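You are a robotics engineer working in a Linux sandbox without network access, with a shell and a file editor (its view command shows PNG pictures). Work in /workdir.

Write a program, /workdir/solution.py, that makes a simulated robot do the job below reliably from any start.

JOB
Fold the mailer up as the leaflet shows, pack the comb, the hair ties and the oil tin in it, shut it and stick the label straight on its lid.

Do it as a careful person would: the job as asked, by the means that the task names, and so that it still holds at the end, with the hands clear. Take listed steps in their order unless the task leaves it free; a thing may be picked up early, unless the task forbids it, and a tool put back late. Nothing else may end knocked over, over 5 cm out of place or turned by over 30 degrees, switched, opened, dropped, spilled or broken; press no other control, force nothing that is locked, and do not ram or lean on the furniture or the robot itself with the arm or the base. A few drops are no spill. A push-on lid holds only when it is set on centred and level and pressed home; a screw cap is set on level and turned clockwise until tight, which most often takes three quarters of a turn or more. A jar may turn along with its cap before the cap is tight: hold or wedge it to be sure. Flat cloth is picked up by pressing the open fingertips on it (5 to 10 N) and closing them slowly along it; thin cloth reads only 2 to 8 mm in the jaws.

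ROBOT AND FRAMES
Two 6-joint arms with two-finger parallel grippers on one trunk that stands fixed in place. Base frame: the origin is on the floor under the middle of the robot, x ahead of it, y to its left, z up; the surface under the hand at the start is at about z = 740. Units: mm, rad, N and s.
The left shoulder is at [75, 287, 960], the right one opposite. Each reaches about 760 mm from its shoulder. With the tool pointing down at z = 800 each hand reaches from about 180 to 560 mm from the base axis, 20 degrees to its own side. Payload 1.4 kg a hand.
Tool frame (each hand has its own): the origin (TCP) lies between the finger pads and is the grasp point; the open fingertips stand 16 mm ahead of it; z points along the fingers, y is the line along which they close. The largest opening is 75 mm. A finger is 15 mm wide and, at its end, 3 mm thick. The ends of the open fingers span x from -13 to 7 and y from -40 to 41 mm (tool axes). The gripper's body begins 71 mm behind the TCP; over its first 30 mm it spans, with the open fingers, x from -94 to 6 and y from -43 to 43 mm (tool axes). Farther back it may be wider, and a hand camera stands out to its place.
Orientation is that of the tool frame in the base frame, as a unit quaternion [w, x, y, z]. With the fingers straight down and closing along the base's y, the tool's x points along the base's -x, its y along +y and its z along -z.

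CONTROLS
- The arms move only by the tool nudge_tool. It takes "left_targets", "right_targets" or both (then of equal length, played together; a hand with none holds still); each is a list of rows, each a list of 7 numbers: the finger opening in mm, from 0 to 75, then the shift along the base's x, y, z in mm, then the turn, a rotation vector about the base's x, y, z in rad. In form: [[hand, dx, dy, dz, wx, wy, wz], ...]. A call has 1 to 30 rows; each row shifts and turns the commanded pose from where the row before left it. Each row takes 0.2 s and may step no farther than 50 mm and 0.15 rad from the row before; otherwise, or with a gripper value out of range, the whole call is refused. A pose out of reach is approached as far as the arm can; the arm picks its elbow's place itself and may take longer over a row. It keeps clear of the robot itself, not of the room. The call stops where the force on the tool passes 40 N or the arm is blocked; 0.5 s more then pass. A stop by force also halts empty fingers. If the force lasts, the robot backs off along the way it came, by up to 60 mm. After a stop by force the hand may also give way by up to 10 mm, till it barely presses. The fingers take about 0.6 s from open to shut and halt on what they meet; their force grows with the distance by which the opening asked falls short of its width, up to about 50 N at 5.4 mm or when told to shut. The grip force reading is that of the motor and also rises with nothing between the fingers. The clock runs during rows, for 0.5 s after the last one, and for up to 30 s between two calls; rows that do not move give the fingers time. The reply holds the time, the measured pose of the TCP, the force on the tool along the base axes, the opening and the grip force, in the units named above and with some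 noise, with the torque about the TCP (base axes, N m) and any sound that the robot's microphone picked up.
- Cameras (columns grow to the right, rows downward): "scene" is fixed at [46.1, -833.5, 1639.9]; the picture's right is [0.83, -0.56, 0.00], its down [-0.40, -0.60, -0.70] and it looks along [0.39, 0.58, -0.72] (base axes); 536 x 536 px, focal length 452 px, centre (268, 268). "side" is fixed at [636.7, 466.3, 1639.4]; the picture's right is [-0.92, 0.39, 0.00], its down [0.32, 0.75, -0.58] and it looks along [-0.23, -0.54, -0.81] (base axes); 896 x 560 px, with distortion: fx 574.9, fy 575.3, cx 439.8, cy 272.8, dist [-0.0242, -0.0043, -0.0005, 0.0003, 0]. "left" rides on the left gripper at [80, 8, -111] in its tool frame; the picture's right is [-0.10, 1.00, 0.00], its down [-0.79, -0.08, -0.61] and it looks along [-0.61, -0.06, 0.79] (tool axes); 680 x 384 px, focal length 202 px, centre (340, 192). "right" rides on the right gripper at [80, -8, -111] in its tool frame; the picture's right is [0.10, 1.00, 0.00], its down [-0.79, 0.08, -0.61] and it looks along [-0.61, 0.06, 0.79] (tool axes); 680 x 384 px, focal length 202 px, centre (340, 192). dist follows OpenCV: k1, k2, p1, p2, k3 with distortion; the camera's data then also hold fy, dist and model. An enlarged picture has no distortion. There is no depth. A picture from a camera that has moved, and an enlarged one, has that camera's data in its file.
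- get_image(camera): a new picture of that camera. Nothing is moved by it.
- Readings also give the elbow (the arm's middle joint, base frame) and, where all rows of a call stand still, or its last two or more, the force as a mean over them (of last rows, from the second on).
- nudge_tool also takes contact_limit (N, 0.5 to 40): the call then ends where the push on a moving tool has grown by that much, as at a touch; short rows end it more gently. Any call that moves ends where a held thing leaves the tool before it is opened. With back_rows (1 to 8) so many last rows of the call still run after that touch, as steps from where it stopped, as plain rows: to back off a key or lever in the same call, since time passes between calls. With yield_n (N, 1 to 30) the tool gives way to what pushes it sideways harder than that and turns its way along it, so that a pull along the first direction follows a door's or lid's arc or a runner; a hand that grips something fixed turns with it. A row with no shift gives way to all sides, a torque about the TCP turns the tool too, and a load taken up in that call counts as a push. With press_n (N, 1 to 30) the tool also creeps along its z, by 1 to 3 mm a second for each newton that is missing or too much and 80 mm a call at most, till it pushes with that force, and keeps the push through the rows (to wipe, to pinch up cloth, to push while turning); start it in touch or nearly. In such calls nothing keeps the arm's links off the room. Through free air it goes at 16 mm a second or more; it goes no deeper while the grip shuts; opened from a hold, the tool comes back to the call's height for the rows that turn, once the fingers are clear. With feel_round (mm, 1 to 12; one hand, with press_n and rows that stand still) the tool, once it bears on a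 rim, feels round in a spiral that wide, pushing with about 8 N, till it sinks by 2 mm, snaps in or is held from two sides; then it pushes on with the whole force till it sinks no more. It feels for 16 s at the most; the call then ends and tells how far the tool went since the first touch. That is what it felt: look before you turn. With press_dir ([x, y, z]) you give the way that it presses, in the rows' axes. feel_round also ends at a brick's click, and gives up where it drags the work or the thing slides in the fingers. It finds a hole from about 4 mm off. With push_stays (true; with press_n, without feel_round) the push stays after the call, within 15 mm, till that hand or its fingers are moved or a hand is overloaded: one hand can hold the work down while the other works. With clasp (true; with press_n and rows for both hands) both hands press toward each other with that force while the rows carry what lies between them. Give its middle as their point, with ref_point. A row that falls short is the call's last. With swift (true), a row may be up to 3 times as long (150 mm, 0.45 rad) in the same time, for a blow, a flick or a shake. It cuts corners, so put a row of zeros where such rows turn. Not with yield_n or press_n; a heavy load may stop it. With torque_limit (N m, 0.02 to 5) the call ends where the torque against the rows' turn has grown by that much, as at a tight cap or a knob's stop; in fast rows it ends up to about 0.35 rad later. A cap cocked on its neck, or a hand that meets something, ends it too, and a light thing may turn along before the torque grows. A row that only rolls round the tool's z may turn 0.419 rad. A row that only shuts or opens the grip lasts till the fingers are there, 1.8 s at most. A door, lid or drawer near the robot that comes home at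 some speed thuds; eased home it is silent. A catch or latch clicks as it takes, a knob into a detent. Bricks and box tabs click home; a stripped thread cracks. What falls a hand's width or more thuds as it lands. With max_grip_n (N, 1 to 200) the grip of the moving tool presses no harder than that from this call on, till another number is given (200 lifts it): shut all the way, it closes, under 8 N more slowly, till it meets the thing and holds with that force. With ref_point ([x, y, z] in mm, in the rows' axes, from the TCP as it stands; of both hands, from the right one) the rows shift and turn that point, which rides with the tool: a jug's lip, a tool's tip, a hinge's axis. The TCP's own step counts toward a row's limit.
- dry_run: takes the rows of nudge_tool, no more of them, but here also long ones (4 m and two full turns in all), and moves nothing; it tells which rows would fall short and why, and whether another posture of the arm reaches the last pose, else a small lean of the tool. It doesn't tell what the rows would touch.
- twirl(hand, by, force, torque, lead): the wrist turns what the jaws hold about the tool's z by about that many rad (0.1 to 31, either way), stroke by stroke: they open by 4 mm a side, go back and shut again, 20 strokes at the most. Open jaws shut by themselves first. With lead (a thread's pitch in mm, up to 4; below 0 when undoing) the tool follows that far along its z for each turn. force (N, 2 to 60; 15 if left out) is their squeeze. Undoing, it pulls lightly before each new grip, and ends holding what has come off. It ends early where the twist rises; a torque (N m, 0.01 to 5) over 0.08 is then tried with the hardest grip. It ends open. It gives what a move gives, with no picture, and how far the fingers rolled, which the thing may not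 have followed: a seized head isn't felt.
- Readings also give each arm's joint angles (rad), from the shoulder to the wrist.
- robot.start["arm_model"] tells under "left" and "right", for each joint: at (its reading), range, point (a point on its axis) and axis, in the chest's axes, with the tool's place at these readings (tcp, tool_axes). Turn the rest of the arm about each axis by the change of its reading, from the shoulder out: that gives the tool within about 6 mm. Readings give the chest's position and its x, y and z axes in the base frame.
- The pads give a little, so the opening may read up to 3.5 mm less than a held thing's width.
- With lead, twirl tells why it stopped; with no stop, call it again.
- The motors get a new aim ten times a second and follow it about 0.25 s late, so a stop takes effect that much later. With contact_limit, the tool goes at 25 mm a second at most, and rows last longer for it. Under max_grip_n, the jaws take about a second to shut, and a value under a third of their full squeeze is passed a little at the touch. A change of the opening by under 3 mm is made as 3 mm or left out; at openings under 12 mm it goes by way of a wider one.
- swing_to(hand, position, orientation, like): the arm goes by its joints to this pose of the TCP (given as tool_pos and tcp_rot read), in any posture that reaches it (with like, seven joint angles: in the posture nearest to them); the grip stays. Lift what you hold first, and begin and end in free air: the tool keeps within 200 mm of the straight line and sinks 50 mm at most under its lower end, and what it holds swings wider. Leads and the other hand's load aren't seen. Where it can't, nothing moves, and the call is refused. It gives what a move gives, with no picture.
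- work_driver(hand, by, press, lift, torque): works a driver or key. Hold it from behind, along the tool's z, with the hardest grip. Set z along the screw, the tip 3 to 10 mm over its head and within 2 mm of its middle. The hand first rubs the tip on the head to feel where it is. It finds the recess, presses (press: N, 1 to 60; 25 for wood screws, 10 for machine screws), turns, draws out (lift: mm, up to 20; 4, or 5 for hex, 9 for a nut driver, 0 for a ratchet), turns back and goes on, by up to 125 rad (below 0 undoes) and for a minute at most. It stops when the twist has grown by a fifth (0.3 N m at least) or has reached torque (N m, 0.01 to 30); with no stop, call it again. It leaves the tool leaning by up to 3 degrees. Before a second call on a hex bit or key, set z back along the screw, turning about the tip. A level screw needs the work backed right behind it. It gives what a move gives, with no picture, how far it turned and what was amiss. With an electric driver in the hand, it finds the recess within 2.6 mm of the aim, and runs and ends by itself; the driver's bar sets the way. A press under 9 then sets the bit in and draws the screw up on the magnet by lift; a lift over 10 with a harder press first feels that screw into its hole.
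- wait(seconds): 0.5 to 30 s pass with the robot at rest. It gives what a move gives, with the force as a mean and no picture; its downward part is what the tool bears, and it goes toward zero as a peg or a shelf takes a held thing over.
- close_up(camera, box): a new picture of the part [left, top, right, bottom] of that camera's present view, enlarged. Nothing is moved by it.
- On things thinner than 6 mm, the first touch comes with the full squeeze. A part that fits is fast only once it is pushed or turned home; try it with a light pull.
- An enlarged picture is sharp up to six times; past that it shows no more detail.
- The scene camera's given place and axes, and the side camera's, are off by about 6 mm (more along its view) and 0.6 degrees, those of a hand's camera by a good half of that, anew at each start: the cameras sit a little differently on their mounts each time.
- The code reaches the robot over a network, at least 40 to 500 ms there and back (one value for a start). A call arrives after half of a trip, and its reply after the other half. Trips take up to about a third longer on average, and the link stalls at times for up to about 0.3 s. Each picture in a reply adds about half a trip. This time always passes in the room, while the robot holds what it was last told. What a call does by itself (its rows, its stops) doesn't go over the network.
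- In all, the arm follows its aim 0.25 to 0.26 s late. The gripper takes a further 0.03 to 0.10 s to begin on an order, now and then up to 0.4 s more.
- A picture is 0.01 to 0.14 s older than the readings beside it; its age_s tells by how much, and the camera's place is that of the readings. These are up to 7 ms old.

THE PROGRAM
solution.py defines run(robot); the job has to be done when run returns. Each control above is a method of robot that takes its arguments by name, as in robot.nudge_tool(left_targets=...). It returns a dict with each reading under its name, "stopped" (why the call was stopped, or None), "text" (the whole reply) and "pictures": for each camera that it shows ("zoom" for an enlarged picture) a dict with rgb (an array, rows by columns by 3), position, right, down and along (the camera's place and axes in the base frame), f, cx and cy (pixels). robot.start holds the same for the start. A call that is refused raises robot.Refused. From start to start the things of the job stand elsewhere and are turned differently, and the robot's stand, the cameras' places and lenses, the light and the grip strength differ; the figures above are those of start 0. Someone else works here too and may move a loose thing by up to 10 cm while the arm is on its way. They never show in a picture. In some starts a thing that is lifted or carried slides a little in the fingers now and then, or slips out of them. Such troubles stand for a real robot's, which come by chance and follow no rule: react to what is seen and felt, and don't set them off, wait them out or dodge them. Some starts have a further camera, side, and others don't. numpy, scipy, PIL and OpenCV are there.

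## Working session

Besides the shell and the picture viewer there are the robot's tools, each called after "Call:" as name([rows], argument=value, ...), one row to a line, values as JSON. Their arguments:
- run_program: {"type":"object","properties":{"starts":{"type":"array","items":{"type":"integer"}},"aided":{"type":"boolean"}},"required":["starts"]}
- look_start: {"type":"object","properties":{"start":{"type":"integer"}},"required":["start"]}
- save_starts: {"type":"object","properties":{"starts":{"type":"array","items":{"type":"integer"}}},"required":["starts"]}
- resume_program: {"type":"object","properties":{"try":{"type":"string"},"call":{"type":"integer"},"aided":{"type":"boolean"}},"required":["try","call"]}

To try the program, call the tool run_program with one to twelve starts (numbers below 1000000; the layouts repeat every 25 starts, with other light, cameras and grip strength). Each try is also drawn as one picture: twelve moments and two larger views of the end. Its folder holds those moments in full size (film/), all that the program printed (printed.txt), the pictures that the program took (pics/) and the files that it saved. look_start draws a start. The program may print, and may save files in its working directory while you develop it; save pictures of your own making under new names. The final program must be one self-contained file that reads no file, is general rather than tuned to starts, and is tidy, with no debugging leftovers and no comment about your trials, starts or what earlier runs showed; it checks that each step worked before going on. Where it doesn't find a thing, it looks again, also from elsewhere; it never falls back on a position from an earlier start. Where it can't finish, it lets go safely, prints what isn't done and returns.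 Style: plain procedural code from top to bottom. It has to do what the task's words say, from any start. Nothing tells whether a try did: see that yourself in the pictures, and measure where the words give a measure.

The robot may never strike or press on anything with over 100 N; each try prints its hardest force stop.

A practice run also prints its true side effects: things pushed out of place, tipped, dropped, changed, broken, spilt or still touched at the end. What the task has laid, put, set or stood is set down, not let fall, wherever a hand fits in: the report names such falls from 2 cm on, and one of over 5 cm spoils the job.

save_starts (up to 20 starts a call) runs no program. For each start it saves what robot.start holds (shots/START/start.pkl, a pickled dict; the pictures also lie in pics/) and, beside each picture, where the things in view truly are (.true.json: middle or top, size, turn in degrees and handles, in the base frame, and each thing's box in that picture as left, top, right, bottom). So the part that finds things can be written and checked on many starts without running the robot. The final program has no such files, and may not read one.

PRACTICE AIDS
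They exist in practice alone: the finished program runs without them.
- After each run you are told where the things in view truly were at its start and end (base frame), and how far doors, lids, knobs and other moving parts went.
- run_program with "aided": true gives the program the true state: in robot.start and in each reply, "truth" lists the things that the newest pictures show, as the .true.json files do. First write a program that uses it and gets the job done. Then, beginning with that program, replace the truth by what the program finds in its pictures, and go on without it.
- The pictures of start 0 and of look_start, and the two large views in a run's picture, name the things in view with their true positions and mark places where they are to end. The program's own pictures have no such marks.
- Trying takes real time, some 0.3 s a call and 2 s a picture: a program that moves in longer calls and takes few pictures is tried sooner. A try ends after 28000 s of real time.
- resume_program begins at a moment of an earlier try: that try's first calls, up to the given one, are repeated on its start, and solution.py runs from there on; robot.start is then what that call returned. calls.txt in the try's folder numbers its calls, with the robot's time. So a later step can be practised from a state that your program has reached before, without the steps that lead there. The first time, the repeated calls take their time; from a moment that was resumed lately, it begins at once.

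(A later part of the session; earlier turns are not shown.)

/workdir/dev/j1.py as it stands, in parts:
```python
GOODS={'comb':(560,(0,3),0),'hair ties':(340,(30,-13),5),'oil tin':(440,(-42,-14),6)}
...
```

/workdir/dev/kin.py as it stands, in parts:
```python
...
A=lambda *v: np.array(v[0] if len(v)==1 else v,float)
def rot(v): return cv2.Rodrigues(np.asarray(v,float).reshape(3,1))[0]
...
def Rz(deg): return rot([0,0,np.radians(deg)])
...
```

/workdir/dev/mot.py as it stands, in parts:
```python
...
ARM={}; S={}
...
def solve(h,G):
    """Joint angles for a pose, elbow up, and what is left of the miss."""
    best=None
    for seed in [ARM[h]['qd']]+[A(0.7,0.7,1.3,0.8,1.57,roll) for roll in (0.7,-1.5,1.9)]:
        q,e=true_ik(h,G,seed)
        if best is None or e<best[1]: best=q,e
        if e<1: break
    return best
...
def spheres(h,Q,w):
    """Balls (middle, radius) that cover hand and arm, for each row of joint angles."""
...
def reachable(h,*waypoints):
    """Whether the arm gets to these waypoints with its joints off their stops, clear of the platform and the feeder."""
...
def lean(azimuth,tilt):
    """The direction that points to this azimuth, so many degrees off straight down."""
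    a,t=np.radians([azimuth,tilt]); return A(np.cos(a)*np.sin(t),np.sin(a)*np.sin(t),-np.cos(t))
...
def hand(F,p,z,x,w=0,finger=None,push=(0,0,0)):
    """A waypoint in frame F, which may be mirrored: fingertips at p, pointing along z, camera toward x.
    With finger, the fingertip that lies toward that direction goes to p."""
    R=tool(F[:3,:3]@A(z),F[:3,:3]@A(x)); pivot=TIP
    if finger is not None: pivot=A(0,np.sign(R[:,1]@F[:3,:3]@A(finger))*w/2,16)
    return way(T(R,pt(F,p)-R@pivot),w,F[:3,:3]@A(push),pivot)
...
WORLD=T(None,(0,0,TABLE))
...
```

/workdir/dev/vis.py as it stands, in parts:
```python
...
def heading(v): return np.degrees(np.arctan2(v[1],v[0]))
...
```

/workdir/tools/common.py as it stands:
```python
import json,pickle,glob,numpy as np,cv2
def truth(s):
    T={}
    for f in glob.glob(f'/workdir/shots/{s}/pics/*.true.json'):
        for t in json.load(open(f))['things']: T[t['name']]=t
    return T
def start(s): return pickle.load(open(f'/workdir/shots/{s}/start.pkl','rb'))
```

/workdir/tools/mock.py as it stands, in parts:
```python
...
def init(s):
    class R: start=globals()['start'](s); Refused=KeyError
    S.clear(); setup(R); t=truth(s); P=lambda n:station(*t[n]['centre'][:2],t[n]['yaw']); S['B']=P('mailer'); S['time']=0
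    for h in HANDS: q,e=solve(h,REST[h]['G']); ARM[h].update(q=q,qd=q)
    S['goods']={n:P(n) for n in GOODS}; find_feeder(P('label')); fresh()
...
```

```bash
cd /workdir && for s in 100 113; do echo == $s; grep -v "sight\| cal " runs/073_start$s/out.txt | cut -c1-200; done
```

```text
== 100
0/0 MARK finding the things cpu 1 13:40:31
6/6 blank [ 271.1 -117.8] -112.0 [('scene', 159, [276.0, -117.0]), ('right', 182, [274.0, -123.0]), ('left', 154, [288.0, -117.0]), ('side', 153, [272.0, -128.0])]
10/6 FOUND label [ 462.8 -346.2] -117 mis 2.8 err [ 0 -9 -2] pic 8
48/87 views 18 frame off [ 4 -1 -1]
52/87 LOOK1 scrilesi r8 n695 s0.90 b1.1 mv [0 0 0] err [0 0 0] 
56/87 FOUND label [ 478.3 -341.2] -114 mis 1.7 err [-1  0  0] pic 36
61/94 FOUND comb [607.1 -10.4] 96 mis 9.0 err [  -1   -2 -180] pic 40
65/94 FOUND hair ties [265.9 242. ] 151 mis 2.9 err [   0   -3 -180] pic 44
69/94 FOUND oil tin [501.  256.9] 154 mis 3.4 err [ 1  1 -4] pic 48
69/94 MARK putting the goods aside cpu 7 13:42:40
74/101 FOUND hair ties [265.2 243.8] 151 mis 2.0 err [  -1   -1 -180] pic 52
76/108 got hair ties l [-336 -121    7] e [1 0 0] F [-1  1  4] w 47.1 o [-2  1  2] B [0 0 0] 
79/115 set hair ties l [-563 -110    8] e [ 1 -1  2] F [1 0 4] w 47.1 o [-2  1  2] B [0 0 0] 
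85/117 FOUND hair ties [342.4 454.2] 10 mis 0.9 err [-1  2  1] pic 56
90/122 FOUND oil tin [504.1 258. ] 163 mis 1.7 err [-1 -1  5] pic 60
93/131 got oil tin l [-424  102    7] e [ 0 -1  0] F [-1  2  0] w 51.5 o [-2  1  2] B [0 0 0] 
96/137 set oil tin l [-591  -26    6] e [ 0 -2  0] F [0 0 2] w 51.5 o [-2  2  2] B [0 0 0] 
102/140 FOUND oil tin [431.6 449.4] 118 mis 1.5 err [  3   4 -56] pic 64
107/146 FOUND comb [549.6  25.2] 104 mis 2.5 err [   0   -2 -180] pic 68
112/151 FOUND comb [549.7  25.3] 104 mis 2.6 err [   0   -2 -180] pic 72
116/162 got comb l [-214  217   10] e [0 1 3] F [ 0 -1  0] w 39.1 o [-2  2  2] B [0 0 0] 
119/170 set comb l [-628   90   11] e [-1 -1  5] F [0 0 4] w 39.1 o [-2  2  2] B [0 0 0] 
125/173 FOUND comb [547.5 440.8] 10 mis 2.9 err [-8 -9 -1] pic 76
125/173 MARK the front wall cpu 10 13:44:14
128/173 LOOK2 scrisi r8 n516 s0.90 b1.2 mv [0 0 0] err [0 0 0] 
128/173 slide [ 279.2 -115.2] -107.8 [336.7 -16.1] -73.1 {'left': (-110, 20), 'right': (120, 90)}
134/182 LOOK3 scrilesi r8 n587 s0.88 b1.0 mv [0 0 0] err [0 0 0] 
142/197 LOOK4 scrilesi r18 n787 s0.95 b1.1 mv [ 8 -9 -8] err [0 0 0] 
146/197 LOOK5 scrilesi r8 n784 s0.94 b1.1 mv [0 0 0] err [0 0 0] 
146/197 slide [330.3 -26.2] -80.8 [375.  50.] -50.0 {'left': (-120, 90), 'right': (110, -20)}
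152/205 LOOK6 scrilesi r8 n764 s0.94 b1.1 mv [0 0 0] err [0 0 0] 
159/217 LOOK7 scrilesi r18 n791 s0.93 b1.2 mv [  4 -10  -6] err [-1  1  0] 
163/217 LOOK8 scrilesi r8 n785 s0.93 b1.1 mv [0 0 0] err [-1  1  0] 
163/217 slide [370.   40.7] -55.8 [375.  50.] -50.0 {'left': (-120, 90), 'right': (120, -90)}
169/225 LOOK9 scrilesi r8 n790 s0.95 b1.1 mv [0 0 0] err [-1  0  0] 
176/234 LOOK10 scrilesi r18 n816 s0.93 b1.2 mv [0 2 1] err [0 0 0] 
180/234 LOOK11 scrilesi r8 n812 s0.93 b1.1 mv [0 0 0] err [0 0 0] 
186/243 LOOK12 scrilesi r8 n645 s0.93 b1.2 mv [-1  0  0] err [-1  0  0] 
192/258 shut l [  0 -97  -1] e [ 0 -2 -1] F [ 3  0 14] w 48.4 o [-1 -2 -1] B [ 1 -4  0] 
193/262 slow l [ -1 -94   2] e [-1 -5 -2] F [ 1 -3 10] w 48.4 o [-1 -2 -2] B [ 1 -4  0] fw=4
194/267 rolled l [  0 -79  16] e [ 0  2 -5] F [-1 -1 12] w 38.1 o [-2 -2 -1] B [ 1 -4  0] fw=14
200/272 LOOK13 scrilesi r8 n643 s0.93 b1.2 mv [ 0 -4  0] err [-1  0  0] front 14(0)/14
204/272 LOOK14 scrilesi r8 n649 s0.94 b1.2 mv [0 0 0] err [-1  0  0] 
208/272 LOOK15 scrilesi r8 n652 s0.94 b1.2 mv [0 0 0] err [-1  0  0] 
213/287 shut l [  2 -98  -1] e [ 2 -3 -1] F [ 2  2 12] w 59.5 o [-2 -3 -2] B [ 1 -4  0] fw=14
214/290 slow l [  2 -96   2] e [ 2 -2 -1] F [ 3 -2 11] w 56.7 o [-2 -3 -2] B [ 1 -4  0] fw=18
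216/303 rolled l [  2 -82  23] e [2 2 0] F [ 0  0 14] w 56.4 o [-2 -4 -2] B [ 1 -4  0] fw=64
222/308 LOOK16 scrilesi r8 n602 s0.93 b1.2 mv [ 0 -4  0] err [-2  0  0] front 35(0)/35
227/314 LOOK17 scrilesi r8 n663 s0.93 b1.2 mv [1 0 0] err [-1  0  0] 
229/319 anchor l [46 40  0] e [-4  0 -3] F [-2  0 22] w 0.0 o [-2 -4 -2] B [1 0 0] fw=35
233/319 LOOK18 scrilesi r8 n606 s0.93 b1.2 mv [-1  0  0] err [-2  0  0] 
235/327 under r [  79 -113   18] e [ 0 -1 -2] F [ 0 -1  1] w 0.0 o [-3  0 -3] B [2 0 0] fw=35
236/331 pushed r [ 78 -55  54] e [ 0 -4 -4] F [ 0 -6  2] w 0.0 o [-3  0 -3] B [2 0 0] fw=96
245/347 LOOK19 scrilesi r8 n1098 s0.92 b1.2 mv [1 0 0] err [-1  0  0] front 54(0)/54
250/353 LOOK20 scrilesi r8 n796 s0.89 b1.2 mv [0 0 0] err [-1  0  0] 
251/357 round l [ 24 -83  34] e [-1 -3 -1] F [0 0 1] w 49.6 o [2 1 1] B [1 0 0] fw=54
253/364 135 l [-10 -29  30] e [0 5 0] F [-2 -1  5] w 2.5 o [2 2 2] B [-36   1   7] fw=133
254/367 top l [-11 -21  21] e [0 6 1] F [ 0 -1 13] w 3.1 o [2 2 2] B [-36   2   6] fw=146 lfe=-18 rfe=-18
255/376 held l [-11 -21  19] e [ 0  7 -1] F [ 0  1 11] w 2.5 o [3 2 3] B [-36   2   6] fw=149 lfe=-31 rfe=-31
255/376 hand angle 150.1
258/385 off l [ 27 -58 110] e [ 2  1 -1] F [0 0 0] w 39.4 o [3 3 3] B [0 0 0] fw=89 lfe=-15 rfe=-15
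262/385 LOOK21 scrilesi r8 n825 s0.78 b1.2 mv [0 0 1] err [-1  0  0] front 88(0)/89 frontE+ -0(1)/-15 frontE- -0(1)/-15
262/385 MARK the back wall cpu 17 13:48:45
== 113
0/0 MARK finding the things cpu 0 13:40:31
6/6 blank [307.4 123. ] -120.0 [('scene', 110, [303.0, 124.0]), ('right', 154, [283.0, 140.0]), ('left', 194, [307.0, 131.0]), ('side', 217, [314.0, 133.0])]
10/6 FOUND label [ 511.3 -221.1] -125 mis 3.3 err [3 9 1] pic 8
48/96 views 18 frame off [ 8 -6  0]
52/96 LOOK1 scrilesi r8 n686 s0.87 b1.1 mv [0 0 0] err [0 0 0] 
56/96 FOUND label [ 513.7 -209.1] -126 mis 1.4 err [-1 -1  0] pic 36
61/106 FOUND comb [674.2 284. ] 153 mis 3.6 err [  -6    5 -179] pic 40
65/106 FOUND hair ties [637.  394.7] 176 mis 3.8 err [-1 -2  0] pic 44
69/106 FOUND oil tin [360.  431.8] 89 mis 2.7 err [  0  -2 149] pic 48
69/106 MARK putting the goods aside cpu 7 13:42:53
74/117 FOUND hair ties [632.6 396.5] 177 mis 1.0 err [ 3 -3  1] pic 52
79/130 got hair ties l [-384  131    5] e [ 1 -1 -2] F [ 2 -3  0] w 47.1 o [-1  1  2] B [0 0 0] 
82/136 set hair ties l [-335  -54    5] e [ 3  0 -1] F [0 0 1] w 47.1 o [-1  2  2] B [0 0 0] 
88/139 FOUND hair ties [454.4 452. ] 10 mis 1.3 err [   0   -1 -179] pic 56
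93/146 FOUND comb [674.9 281.6] 154 mis 0.5 err [  -4    3 -179] pic 60
95/156 got comb l [-310  229    5] e [ 1  0 -2] F [ 0 -2  2] w 39.1 o [-2  2  2] B [0 0 0] 
98/162 set comb l [-408   59    4] e [ 2 -1 -2] F [0 0 1] w 39.1 o [-2  2  2] B [0 0 0] 
104/165 FOUND comb [589.  452.7] 9 mis 0.8 err [0 2 1] pic 64
104/165 MARK the front wall cpu 8 13:43:55
107/165 LOOK2 scrisi r8 n468 s0.88 b1.2 mv [0 0 0] err [0 0 0] 
107/165 slide [317.3 140.5] -122.3 [351.9 110.2] -78.9 {'left': (-120, 90), 'right': (110, 20)}
113/177 LOOK3 scrilesi r8 n627 s0.89 b1.0 mv [0 0 0] err [0 0 0] 
120/190 LOOK4 scrilesi r18 n742 s0.95 b1.0 mv [-10  -2  -6] err [0 1 0] 
124/190 LOOK5 scrilesi r8 n732 s0.93 b1.0 mv [0 0 0] err [0 1 0] 
124/190 slide [348.1 119.2] -84.9 [375.  90.] -50.0 {'left': (-120, 90), 'right': (120, -90)}
130/200 LOOK6 scrilesi r8 n751 s0.93 b1.0 mv [0 0 0] err [0 1 0] 
137/213 LOOK7 scrilesi r18 n749 s0.95 b1.0 mv [-11  -2  -4] err [0 1 0] 
141/213 LOOK8 scrilesi r8 n748 s0.94 b1.0 mv [0 0 0] err [0 1 0] 
141/213 slide [366.7  97.4] -54.4 [375.  90.] -50.0 {'left': (-55, 180), 'right': (120, -90)}
147/222 LOOK9 scrilesi r8 n706 s0.94 b1.0 mv [0 0 0] err [0 1 0] 
154/233 LOOK10 scrilesi r18 n713 s0.92 b1.0 mv [-3  1  0] err [0 1 0] 
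158/233 LOOK11 scrilesi r8 n712 s0.92 b1.0 mv [0 0 0] err [0 1 0] 
164/245 LOOK12 scrilesi r8 n592 s0.92 b1.1 mv [-1  0  0] err [0 0 0] 
168/259 shut l [ -1 -98  -2] e [-1 -4 -2] F [ 1  1 12] w 49.0 o [-2 -2  0] B [ 0 -8  0] 
169/263 slow l [  0 -96   2] e [ 0 -7 -2] F [ 0 -1  7] w 49.0 o [-2 -2  0] B [ 0 -8  0] fw=4
171/276 rolled l [  0 -84  22] e [ 0 -3  2] F [-2 -3 14] w 48.7 o [-2 -3  0] B [ 1 -7  0] fw=48
177/281 LOOK13 scrilesi r8 n584 s0.92 b1.1 mv [ 0 -6  0] err [-1  1  0] front 24(0)/24
182/287 LOOK14 scrilesi r8 n662 s0.93 b1.1 mv [0 0 0] err [0 1 0] 
184/293 anchor l [49 42  1] e [-1  2 -2] F [ 1  1 21] w 0.0 o [-3 -3  0] B [ 0 -1  0] fw=24
188/293 LOOK15 scrilesi r8 n629 s0.92 b1.1 mv [0 0 0] err [-1  1  0] 
190/302 under r [  78 -120   16] e [ 0 -3 -2] F [ 0 -3  1] w 0.0 o [-1  2 -2] B [ 1 -1  0] fw=24
191/306 pushed r [ 77 -54  54] e [-1 -3 -4] F [ 0 -5  1] w 0.0 o [-1  1 -2] B [ 1 -1  0] fw=98
200/323 LOOK16 scrilesi r8 n904 s0.93 b1.1 mv [ 0 -1  0] err [0 1 0] front 55(0)/56
205/331 LOOK17 scrilesi r8 n702 s0.93 b1.1 mv [0 0 0] err [0 0 0] 
206/336 round l [ 26 -82  36] e [ 1 -2  0] F [ 0 -1  0] w 50.2 o [0 0 2] B [0 0 0] fw=56
208/344 135 l [ -3 -29  33] e [2 6 4] F [-1  0  7] w 2.5 o [0 0 2] B [-33  -2   8] fw=133
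209/347 top l [ -4 -21  25] e [3 7 5] F [-1  0 13] w 3.1 o [0 0 2] B [-33  -2   8] fw=146 lfe=-18 rfe=-18
210/356 held l [ -4 -20  22] e [2 8 2] F [ 1  1 11] w 2.5 o [0 0 3] B [-34  -3   8] fw=149 lfe=-30 rfe=-30
210/356 hand angle 150.3
213/364 off l [ 29 -58 114] e [4 1 3] F [-1  1 -1] w 39.4 o [0 1 3] B [-1  1  0] fw=88 lfe=-14 rfe=-14
217/364 LOOK18 scrilesi r8 n862 s0.82 b1.1 mv [-1  2  1] err [0 1 1] front 88(0)/88 frontE+ -1(1)/-14 frontE- -0(1)/-14
217/364 MARK the back wall cpu 14 13:48:12
```

```bash
cd /workdir && ls runs/073_start109 runs/073_start109/film | head -60; ls runs/073_start109/pics | sed -n 60,80p; python3 - <<'E'
import sys; sys.path.insert(0,'tools')
from common import *
for s in (0,4,5,9,12,21,23,24):
    t=truth(s); print(s,[(n,t[n]['centre'][:2],t[n]['yaw']) for n in ('comb','hair ties','oil tin','mailer')])
E
```

```text
runs/073_start109:
calls.txt
film
film.png
looks.pkl
mark_finding_the_things.pkl
mark_putting_the_goods_aside.pkl
out.txt
pics
printed.txt
solution.py

runs/073_start109/film:
00_0s.png
01_20s.png
02_37s.png
03_58s.png
04_75s.png
05_95s.png
06_107s.png
07_130s.png
08_145s.png
09_175s.png
10_196s.png
11_228s.png
054_zoom.png
057_zoom.json
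057_zoom.png
059_zoom.json
059_zoom.png
062_zoom.json
062_zoom.png
063_zoom.json
063_zoom.png
064_zoom.json
064_zoom.png
065_zoom.json
065_zoom.png
066_zoom.json
066_zoom.png
067_zoom.json
067_zoom.png
068_zoom.json
068_zoom.png
069_zoom.json
069_zoom.png
0 [('comb', [609.0, -22.0], -86.0), ('hair ties', [272.0, 241.0], -31.0), ('oil tin', [508.0, 249.0], 157.0), ('mailer', [277.0, -119.0], -109.0)]
4 [('comb', [647.0, 220.0], 93.0), ('hair ties', [401.0, 236.0], -80.0), ('oil tin', [521.0, 155.0], -38.0), ('mailer', [357.0, -96.0], -108.0)]
5 [('comb', [708.0, 198.0], 70.0), ('hair ties', [546.0, 173.0], -138.0), ('oil tin', [555.0, 290.0], -173.0), ('mailer', [359.0, -80.0], -79.0)]
9 [('comb', [534.0, 287.0], 29.0), ('hair ties', [685.0, 111.0], -109.0), ('oil tin', [349.0, 300.0], -69.0), ('mailer', [404.0, -16.0], 54.0)]
12 [('comb', [674.0, 303.0], 72.0), ('hair ties', [432.0, 342.0], -11.0), ('oil tin', [653.0, 105.0], 38.0), ('mailer', [279.0, 59.0], -102.0)]
21 [('comb', [577.0, 112.0], -125.0), ('hair ties', [326.0, 265.0], -70.0), ('oil tin', [526.0, 315.0], -68.0), ('mailer', [316.0, -50.0], -116.0)]
23 [('comb', [789.0, 334.0], -163.0), ('hair ties', [533.0, 404.0], -148.0), ('oil tin', [710.0, 163.0], 39.0), ('mailer', [361.0, 25.0], -91.0)]
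24 [('comb', [629.0, 298.0], 102.0), ('hair ties', [371.0, 415.0], 171.0), ('oil tin', [713.0, 153.0], -74.0), ('mailer', [494.0, 80.0], 149.0)]
```

```bash
cd /workdir && python3 - <<'E'
import cv2,numpy as np,json,glob
fs=['runs/073_start109/film/07_130s.png','runs/073_start109/film/08_145s.png','runs/073_start109/film/09_175s.png']+[f'runs/073_start109/pics/{i:03d}_zoom.png' for i in (66,67,68)]
ims=[cv2.imread(f) for f in fs]
ims=[cv2.resize(i,(500,int(500*i.shape[0]/i.shape[1]))) for i in ims]
rows=[]
for k in (0,3):
    r=ims[k:k+3]; h=max(x.shape[0] for x in r); rows.append(np.hstack([np.pad(x,((0,h-x.shape[0]),(0,0),(0,0))) for x in r]))
cv2.imwrite('view/a.png',np.vstack(rows))
E
sed -n 140,160p runs/073_start109/calls.txt | cut -c1-200
```

```text
140 175.5 s close_up
141 175.7 s close_up
142 175.8 s close_up
143 178.3 s nudge_tool
144 182.2 s nudge_tool
145 183.2 s nudge_tool
146 184.4 s nudge_tool
147 184.5 s close_up
148 184.6 s close_up
149 184.8 s close_up
150 185.0 s close_up
151 189.5 s nudge_tool
152 189.6 s close_up
153 189.7 s close_up
154 189.9 s close_up
155 190.1 s close_up
156 192.6 s nudge_tool
157 196.4 s nudge_tool
158 197.4 s nudge_tool
159 198.6 s nudge_tool
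160 198.7 s close_up
```

View /workdir/view/a.png

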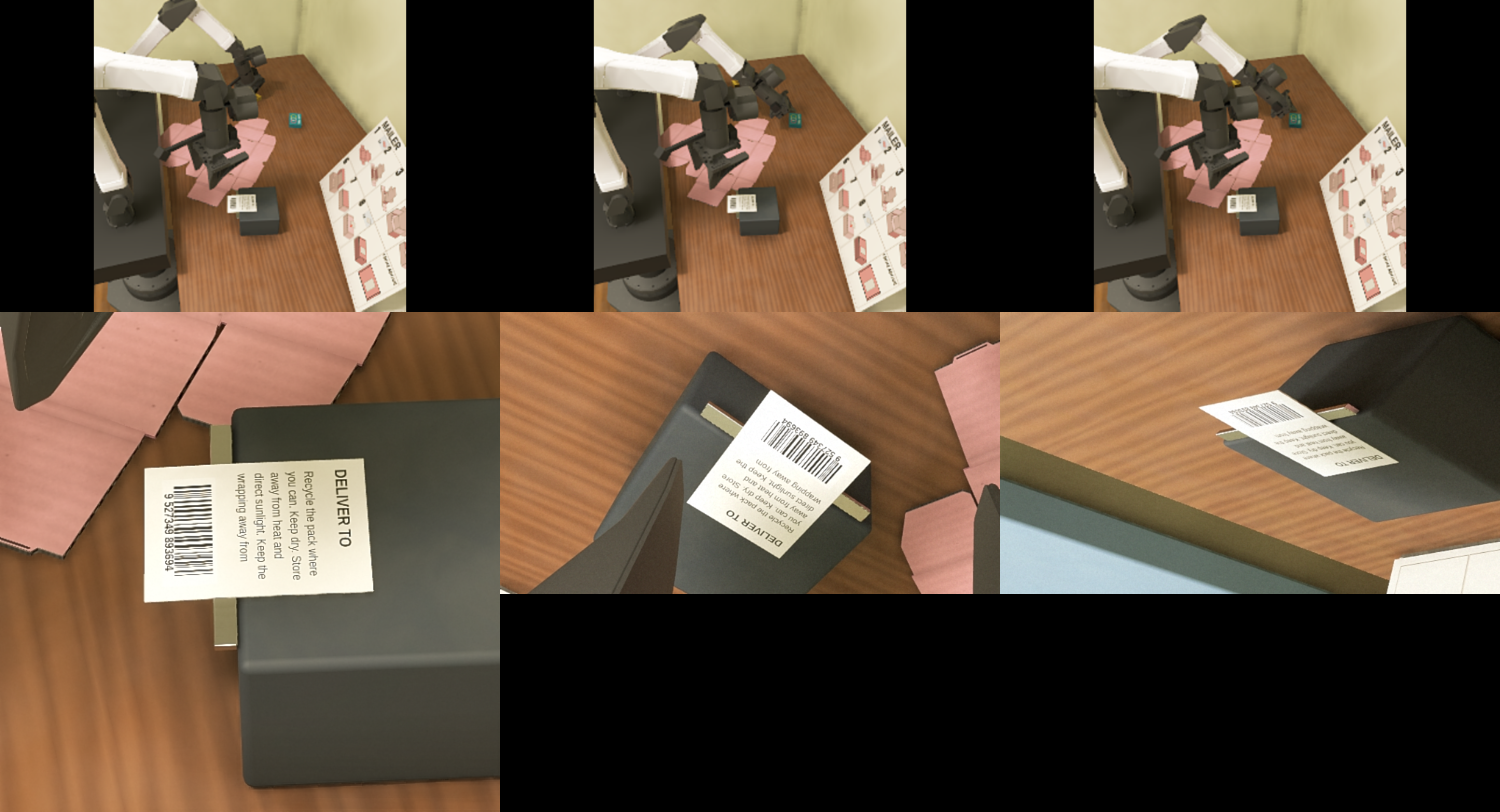

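```bash
cd /workdir && cat > /tmp/t.py <<'E'
import sys; sys.argv=['x']
exec(open('/workdir/tools/mock.py').read().split("if __name__")[0])
init(9); b=ARM['left']['pt'][0]; print(b)
for cam in (180,135,90,70):
  o=[]
  for tilt in (20,30,40,45,50,55,60,65,70,75):
    best=0
    for r in range(500,820,5):
        g=hand(WORLD,(b[0]+r,b[1],9),lean(0,tilt),Rz(0)@(rot(lean(0,tilt)*np.radians(180-cam))@lean(0,tilt-90)))
        if reachable('left',g): best=r; G=g
    q,e=solve('left',G['G']); C,rr=spheres('left',q[None],0); low=(C[0,:,2]-rr-740)
    o.append('%d:%d(%d,%d)'%(tilt,best,low[:10].min(),low[10:].min()))
  print(cam,*o)
for s in range(25):
    t=truth(s); o=[]
    for n in GOODS:
        p=A(t[n]['centre'][:2])-b[:2]; o.append('%s %d/%d'%(n[:4],np.linalg.norm(p),(t[n]['yaw']-heading(p)+90)%180-90))
    print(s,*o)
E
python3 /tmp/t.py
```

```text
[ 60. 300. 919.]
180 20:570(6,82) 30:610(6,60) 40:655(6,35) 45:675(6,22) 50:690(5,9) 55:705(5,-4) 60:720(5,-18) 65:735(5,-31) 70:740(5,-44) 75:750(4,-58)
135 20:580(6,93) 30:625(6,75) 40:665(6,54) 45:680(6,43) 50:700(5,31) 55:715(5,19) 60:725(5,7) 65:735(5,-4) 70:745(5,-17) 75:750(2,-29)
90 20:610(6,90) 30:650(6,81) 40:685(6,69) 45:700(6,62) 50:715(5,54) 55:725(5,46) 60:735(4,37) 65:745(-2,28) 70:745(-9,18) 75:750(-17,8)
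70 20:625(6,85) 30:665(6,74) 40:695(6,60) 45:710(6,51) 50:725(1,43) 55:735(-6,34) 60:740(-14,24) 65:745(-22,14) 70:750(-30,4) 75:750(-38,-6)
0 comb 636/-55 hair 219/-15 oil  450/-16
1 comb 519/65 hair 346/11 oil  344/-80
2 comb 456/6 hair 379/-38 oil  606/-49
3 comb 311/87 hair 451/-10 oil  502/-20
4 comb 592/-79 hair 346/-69 oil  483/-20
5 comb 655/78 hair 502/56 oil  495/8
6 comb 501/-48 hair 294/87 oil  384/-27
7 comb 601/5 hair 431/42 oil  616/-38
8 comb 193/-2 hair 387/-78 oil  268/49
9 comb 474/30 hair 652/87 oil  288/-68
10 comb 364/-21 hair 569/5 oil  421/66
11 comb 291/-22 hair 515/24 oil  355/-51
12 comb 613/71 hair 374/-17 oil  624/56
13 comb 607/-24 hair 572/-13 oil  318/-83
14 comb 539/0 hair 422/-79 oil  287/-12
15 comb 542/-19 hair 247/-3 oil  493/14
16 comb 464/43 hair 314/24 oil  613/35
17 comb 435/25 hair 393/1 oil  572/45
18 comb 372/-72 hair 482/-31 oil  616/11
19 comb 484/-65 hair 298/0 oil  453/3
20 comb 610/30 hair 338/75 oil  441/-19
21 comb 550/74 hair 268/-62 oil  466/-69
22 comb 559/11 hair 387/28 oil  305/-37
23 comb 729/14 hair 484/19 oil  664/50
24 comb 568/-77 hair 331/-29 oil  669/-61
```

```bash
cd /workdir && ls old old/* | head -60; tail -45 runs/067_start22/solution.py | cut -c1-260; echo ----; tail -22 runs/064_start22/solution.py | cut -c1-260; cat runs/067_start22/out.txt | cut -c1-220 | tail -30
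```

```text
old/blob.py
old/dbg.py
old/e1.py
old/e10.py
old/e11.py
old/e12.py
old/e13.py
old/e14.py
old/e15.py
old/e2.py
old/e3.py
old/e4.py
old/e5.py
old/e6.py
old/e7.py
old/e8.py
old/e9.py
old/mot1.py
old/mot_old.py
old/s1.py
old/s2.py
old/vis0.py

old:
blob.py
dbg.py
e1.py
e10.py
e11.py
e12.py
e13.py
e14.py
e15.py
e2.py
e3.py
e4.py
e5.py
e6.py
e7.py
e8.py
e9.py
mot1.py
mot_old.py
s1.py
s2.py
vis0.py
    for a,w,force in ((70,60,1),(90,60,2),(110,58,2.5),(130,50,2.5),(145,38,2)): move(6,1,**{h:f(a,w,0,force)}); rep('sweep %d'%a,h)
    move(3,3,**{h:f(162,22,0,1)}); rep('flat',h); hold(7); rep('held',h)
    move(8,1,**{h:[f(150,40),f(125,54),f(100,60),f(85,60,10),f(85,60,50)]}); S['bends']['wing',SIDE[h]]=95; rep('off',h)
def strip(F,z,force=0,out=0): return hand(F,(91+out,-14,z),Rx(35)@lean(180,33),toward(-90),0,push=(0,0,-force))
def pin(o):
    F=mirror(look(),SIDE[o])
    swing(**{o:strip(F,110,0,10)}); move(8,2,**{o:strip(F,76)}); move(3,2,**{o:[strip(F,70,1),strip(F,68,22)]}); rep('anchor',o)
def shut(h):
    o=OTHER[h]; F=mirror(look(),SIDE[h])
    def f(lid,flap,b,a,over,off,force,down=0):
        bends={**UP,'lid':lid,'flap':flap}; L=panel_frame('lid',bends); M=panel_frame('flap',bends)
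        rear=pt(L,(5,238.6-a,-over)); front=pt(M,(5,238.6+b,-off)); y=unit(rear-front)
        return hand(F,front,np.cross(y,(1,0,0))*.8-(.6,0,0),(1,0,0),min(75,np.linalg.norm(rear-front)),-y,M[:3,2]*force-(0,0,down))
    swing(**{h:shifted(f(0,52,38,10,22,8,0),(0,0,40))}); move(10,1,**{h:f(0,52,38,10,22,4,0)}); rep('at',h)
    for k in ((15,64,38,15,16,0,1.2),(26,80,38,22,12,0,2.8),(34,98,38,28,8,0,4.2),(38,113,38,30,6,0,5)): move(4,2,**{h:f(*k)}); rep('shut %d %d'%k[:2],h)
    hold(4)
    for k in ((52,114,38,30,4,0,4.6),(61,114,38,30,2,0,4.6),(67,112,38,30,0,0,4.4)): move(4,2,**{h:f(*k)}); rep('shut %d %d'%k[:2],h)
    mark('in')
    for k in ((72,102,30,30,0,14,0,1),(80,95,30,30,0,30,0,2)): move(4,2,**{h:f(*k)}); rep('shut %d %d'%k[:2],h)
    G=mirror(S['B'],SIDE[o]); move(8,0,**{o:[strip(G,70),strip(G,110,0,30)]})
    move(4,2,**{h:[f(90,90,30,30,0,34,0,3),f(90,90,30,30,0,34,0,12)]}); rep('home',h); hold(8); rep('held',h)
    lift_off(h); rep('off',h); hold(8); rep('later',h)
def lab(tag):
    t=TRUTH['label']; B=look(); say(tag,pt(np.linalg.inv(B),pt(S['off'],t['centre'])),t['yaw']-TRUTH['mailer']['yaw'],t['tilt'],t['foot_top_z'],t['at'],S['r']['right_width'],S['r']['right_ft_force'],B[:2,3],TRUTH['mailer']['yaw'])
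def steps():
    h='right'; o='left'; az=50; B=look(); L=B@T(None,(20,0,66)); tip=A(-12,-24,0)
    def f(a,up=0,w=0,back=0,yaw=3.5,x=-3):
        F=L@T(Rz(yaw),(x,40,up))@T(Rx(-a))@T(None,(0,-64,0))@T(Rx(a-34))
        return hand(F,(-12,0,0)-toward(az)*back,toward(az),toward(az-90),w)
    def d(x,y,z,force=0,w=0): return hand(L,(x,y,z),lean(-15,20),toward(150),w,push=(0,0,-force))
    rise(30,15,h); move(15,1,right=f(34,60)); move(8,2,right=f(34,10)); trim(h); rep('hover',h); lab('hover')
    swing(left=hand(L,(-30,45,130),lean(-5,22),toward(160),75)); rep('view',o); shot(o); zoom('scene',pt(L,(0,0,10)),80)
    move(3,2,right=[f(a) for a in (34,28,24)]); rep('laid',h); lab('laid'); shot(o); zoom('scene',pt(L,(0,0,10)),80)
    move(1,3,right=f(24,x=3)); rep('shifted',h); lab('shifted'); move(1,3,right=f(24)); lab('back')
    swing(left=d(0,32,50)); move(8,1,left=d(0,32,8)); move(2,2,left=[d(0,32,2),d(0,32,1,3)]); rep('pressed',o); lab('pressed'); mark('M')
    grip(h,12,200,2); lab('open'); zoom('scene',pt(L,(0,0,10)),80)
    move(4,2,right=f(24,0,12,30)); lab('out'); zoom('scene',pt(L,(0,0,10)),80)
    move(10,1,right=f(24,50,12,70)); lift_off(o); swing(right=REST['right']); lab('free'); zoom('scene',pt(L,(0,0,10)),80); mark('N')
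    def d(y,z,force=0): return hand(look()@T(None,(20,0,66)),(0,y,z),lean(0,0),toward(-90),32,push=(0,0,-force))
    swing(left=REST['left']); swing(right=d(35,40))
    for y in range(35,-36,-10):
        move(5,1,right=[d(y,8),d(y,1),d(y,0,8)]); rep('dab',h); lab('dab'); move(5,0,right=d(y,8))
    lift_off(h); swing(**REST); lab('end'); zoom('scene',pt(L,(0,0,0)),80)
def run(robot):
    resume(robot,BLOB); S['late']=1; steps(); dump()
----
        return hand(F,front,np.cross(y,(1,0,0))*.8-(.6,0,0),(1,0,0),min(75,np.linalg.norm(rear-front)),-y,M[:3,2]*force-(0,0,down))
    swing(**{h:shifted(f(0,52,38,10,22,8,0),(0,0,40))}); move(10,1,**{h:f(0,52,38,10,22,4,0)}); rep('at',h)
    for k in ((15,64,38,15,16,0,1.2),(26,80,38,22,12,0,2.8),(34,98,38,28,8,0,4.2),(38,113,38,30,6,0,5)): move(4,2,**{h:f(*k)}); rep('shut %d %d'%k[:2],h)
    hold(4)
    for k in ((52,114,38,30,4,0,4.6),(61,114,38,30,2,0,4.6),(67,112,38,30,0,0,4.4)): move(4,2,**{h:f(*k)}); rep('shut %d %d'%k[:2],h)
    mark('in')
    for k in ((72,102,30,30,0,14,0,1),(80,95,30,30,0,30,0,2)): move(4,2,**{h:f(*k)}); rep('shut %d %d'%k[:2],h)
    G=mirror(S['B'],SIDE[o]); move(8,0,**{o:[strip(G,70),strip(G,110,0,30)]})
    move(4,2,**{h:[f(90,90,30,30,0,34,0,3),f(90,90,30,30,0,34,0,12)]}); rep('home',h); hold(8); rep('held',h)
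    lift_off(h); rep('off',h); hold(8); rep('later',h)
def lab(tag):
    t=TRUTH['label']; say(tag,{k:v for k,v in t.items() if k not in('name','size')},S['r']['right_width'],pt(here('right'),TIP),S['r']['right_ft_force'])
def steps():
    h='right'; L=tpose('label'); az=50
    def f(back,up,w): return hand(L,A(-12,-24,75+up)-toward(az)*back,lean(az,57),toward(az-90),w)
    swing(left=way(T(Rz(40)@DOWN,(260,480,960))))
    swing(right=f(30,5,34)); move(8,2,right=f(0,0,34)); trim(h); lab('round'); zoom('scene',pt(L,(0,-20,75)),70); zoom('side',pt(L,(0,-20,75)),70)
    grip(h,0,200,3); lab('pinch'); zoom('side',pt(L,(0,-20,75)),70)
    move(5,1,right=f(3,20,0)); lab('lift'); zoom('side',pt(L,(0,-20,85)),70)
    move(8,1,right=f(0,90,0)); lab('up'); zoom('side',pt(L,(0,-10,150)),70); zoom('scene',pt(L,(0,-10,150)),70); shot('right'); mark('L')
def run(robot):
    resume(robot,BLOB); S['late']=1; steps(); dump()
455/1195 laid r [  7 -19  87] e [-1  0 -5] F [0 1 2] w 0.2 57 o [ 2 -2  0] B [0 0 0] bw=91 fw=89 llw=101 lid=91 rlw=101 tf=88
455/1195 laid [22.5  6.1 82. ] -1.0 19 [807.0, 837.0] 455 0.2 [0.9, 0.5, 1.8] [396.4 -25.4] -62.0
458/1198 shifted r [ 11 -19  89] e [-4  0 -3] F [-3  1 -1] w 0.2 57 o [ 2 -2  0] B [0 0 0] bw=91 fw=89 llw=101 lid=91 rlw=101 tf=88
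458/1198 shifted [23.4  5.7 82. ] 0.0 20 [807.0, 837.0] 458 0.2 [-0.4, 3.5, -1.3] [396.4 -25.4] -62.0
459/1200 back [22.9  4.8 83. ] 0.0 21 [807.0, 838.0] 459 0.2 [0.3, -2.2, 3.0] [396.4 -25.4] -62.0
462/1207 pressed l [20 31 69] e [ 0 -1  2] F [1 0 7] w 0.0 44 o [-1 -1 -3] B [0 0 0] bw=91 fw=89 llw=101 lid=91 rlw=101 tf=88
462/1207 pressed [22.1  5.3 82. ] -1.0 30 [807.0, 837.0] 462 0.2 [1.4, -1.5, 1.6] [396.4 -25.4] -62.0
462/1207 MARK M
463/1208 open [21.2  5.7 82. ] -3.0 30 [806.0, 838.0] 463 12.1 [0.5, -0.6, 2.6] [396.4 -25.4] -62.0
465/1211 out [21.5 -0.1 69. ] -3.0 3 [806.0, 813.0] 465 12.2 [1.3, -1.1, -1.5] [396.4 -25.4] -62.0
470/1223 free [20.6  0.4 66. ] -3.0 2 [804.0, 808.0] 470 12.2 [1.9, -0.7, 0.4] [396.4 -25.4] -62.0
471/1223 MARK N
472/1227 IK short right 6.3 [436.7 -26.  862. ] [34.  65.7 30.3 86.3 89.6  7.6]
474/1236 dab r [17 37 67] e [-3  2  1] F [ 1 -3  8] w 32.0 0 o [-2  0  1] B [0 0 0] bw=91 fw=89 llw=101 lid=91 rlw=101 tf=88
474/1236 dab [21.5 -0.1 66. ] -3.0 2 [804.0, 808.0] 474 32.0 [-2.2, -2.2, 7.6] [396.4 -25.4] -62.0
476/1239 dab r [19 19 66] e [-1 -6  0] F [ 0  0 12] w 32.0 0 o [-2  0  1] B [0 0 0] bw=91 fw=89 llw=101 lid=91 rlw=101 tf=88
476/1239 dab [20.6  0.4 66. ] -3.0 2 [804.0, 808.0] 476 32.0 [0.3, 0.0, 12.5] [396.4 -25.4] -62.0
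478/1242 dab r [19  8 65] e [-1 -7 -1] F [ 1 -1 12] w 32.0 0 o [-2  0  1] B [0 0 0] bw=91 fw=89 llw=101 lid=91 rlw=101 tf=88
478/1242 dab [20.6  0.4 66. ] -3.0 2 [804.0, 808.0] 478 32.0 [-0.3, -1.0, 12.4] [396.4 -25.4] -62.0
480/1246 dab r [19  0 66] e [-1 -5  0] F [ 1  1 13] w 32.0 0 o [-2  0  1] B [0 0 0] bw=91 fw=89 llw=101 lid=91 rlw=101 tf=88
480/1246 dab [20.6  0.4 66. ] -3.0 2 [804.0, 808.0] 480 32.0 [1.6, -0.7, 13.0] [396.4 -25.4] -62.0
482/1249 dab r [ 19 -10  65] e [-1 -5 -1] F [ 1  0 14] w 32.0 0 o [-2 -1  1] B [0 0 0] bw=91 fw=89 llw=101 lid=91 rlw=101 tf=88
482/1249 dab [20.6  0.4 66. ] -3.0 2 [804.0, 808.0] 482 32.0 [0.8, -1.1, 13.5] [396.4 -25.4] -62.0
484/1252 dab r [ 19 -18  64] e [-1 -3 -2] F [ 1  0 11] w 32.0 0 o [-3 -1  1] B [0 0 0] bw=91 fw=89 llw=101 lid=91 rlw=101 tf=88
484/1252 dab [20.6  0.4 66. ] -3.0 2 [804.0, 808.0] 484 32.0 [0.6, -0.4, 11.1] [396.4 -25.4] -62.0
486/1255 dab r [ 20 -30  64] e [ 0 -5 -2] F [ 1  0 12] w 32.0 0 o [-3 -1  1] B [0 0 0] bw=91 fw=89 llw=101 lid=91 rlw=101 tf=88
486/1255 dab [20.6  0.4 66. ] -3.0 2 [804.0, 808.0] 486 32.0 [0.5, -0.8, 12.2] [396.4 -25.4] -62.0
488/1259 dab r [ 18 -40  64] e [-2 -5 -2] F [ 1  1 12] w 32.0 0 o [-3 -2  1] B [0 0 0] bw=91 fw=89 llw=101 lid=91 rlw=101 tf=88
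488/1259 dab [20.6  0.4 66. ] -3.0 2 [804.0, 808.0] 488 32.0 [1.2, -1.0, 12.4] [396.4 -25.4] -62.0
492/1266 end [20.6  0.4 66. ] -3.0 2 [804.0, 808.0] 492 32.2 [2.2, 0.4, 1.4] [396.4 -25.4] -62.0
```

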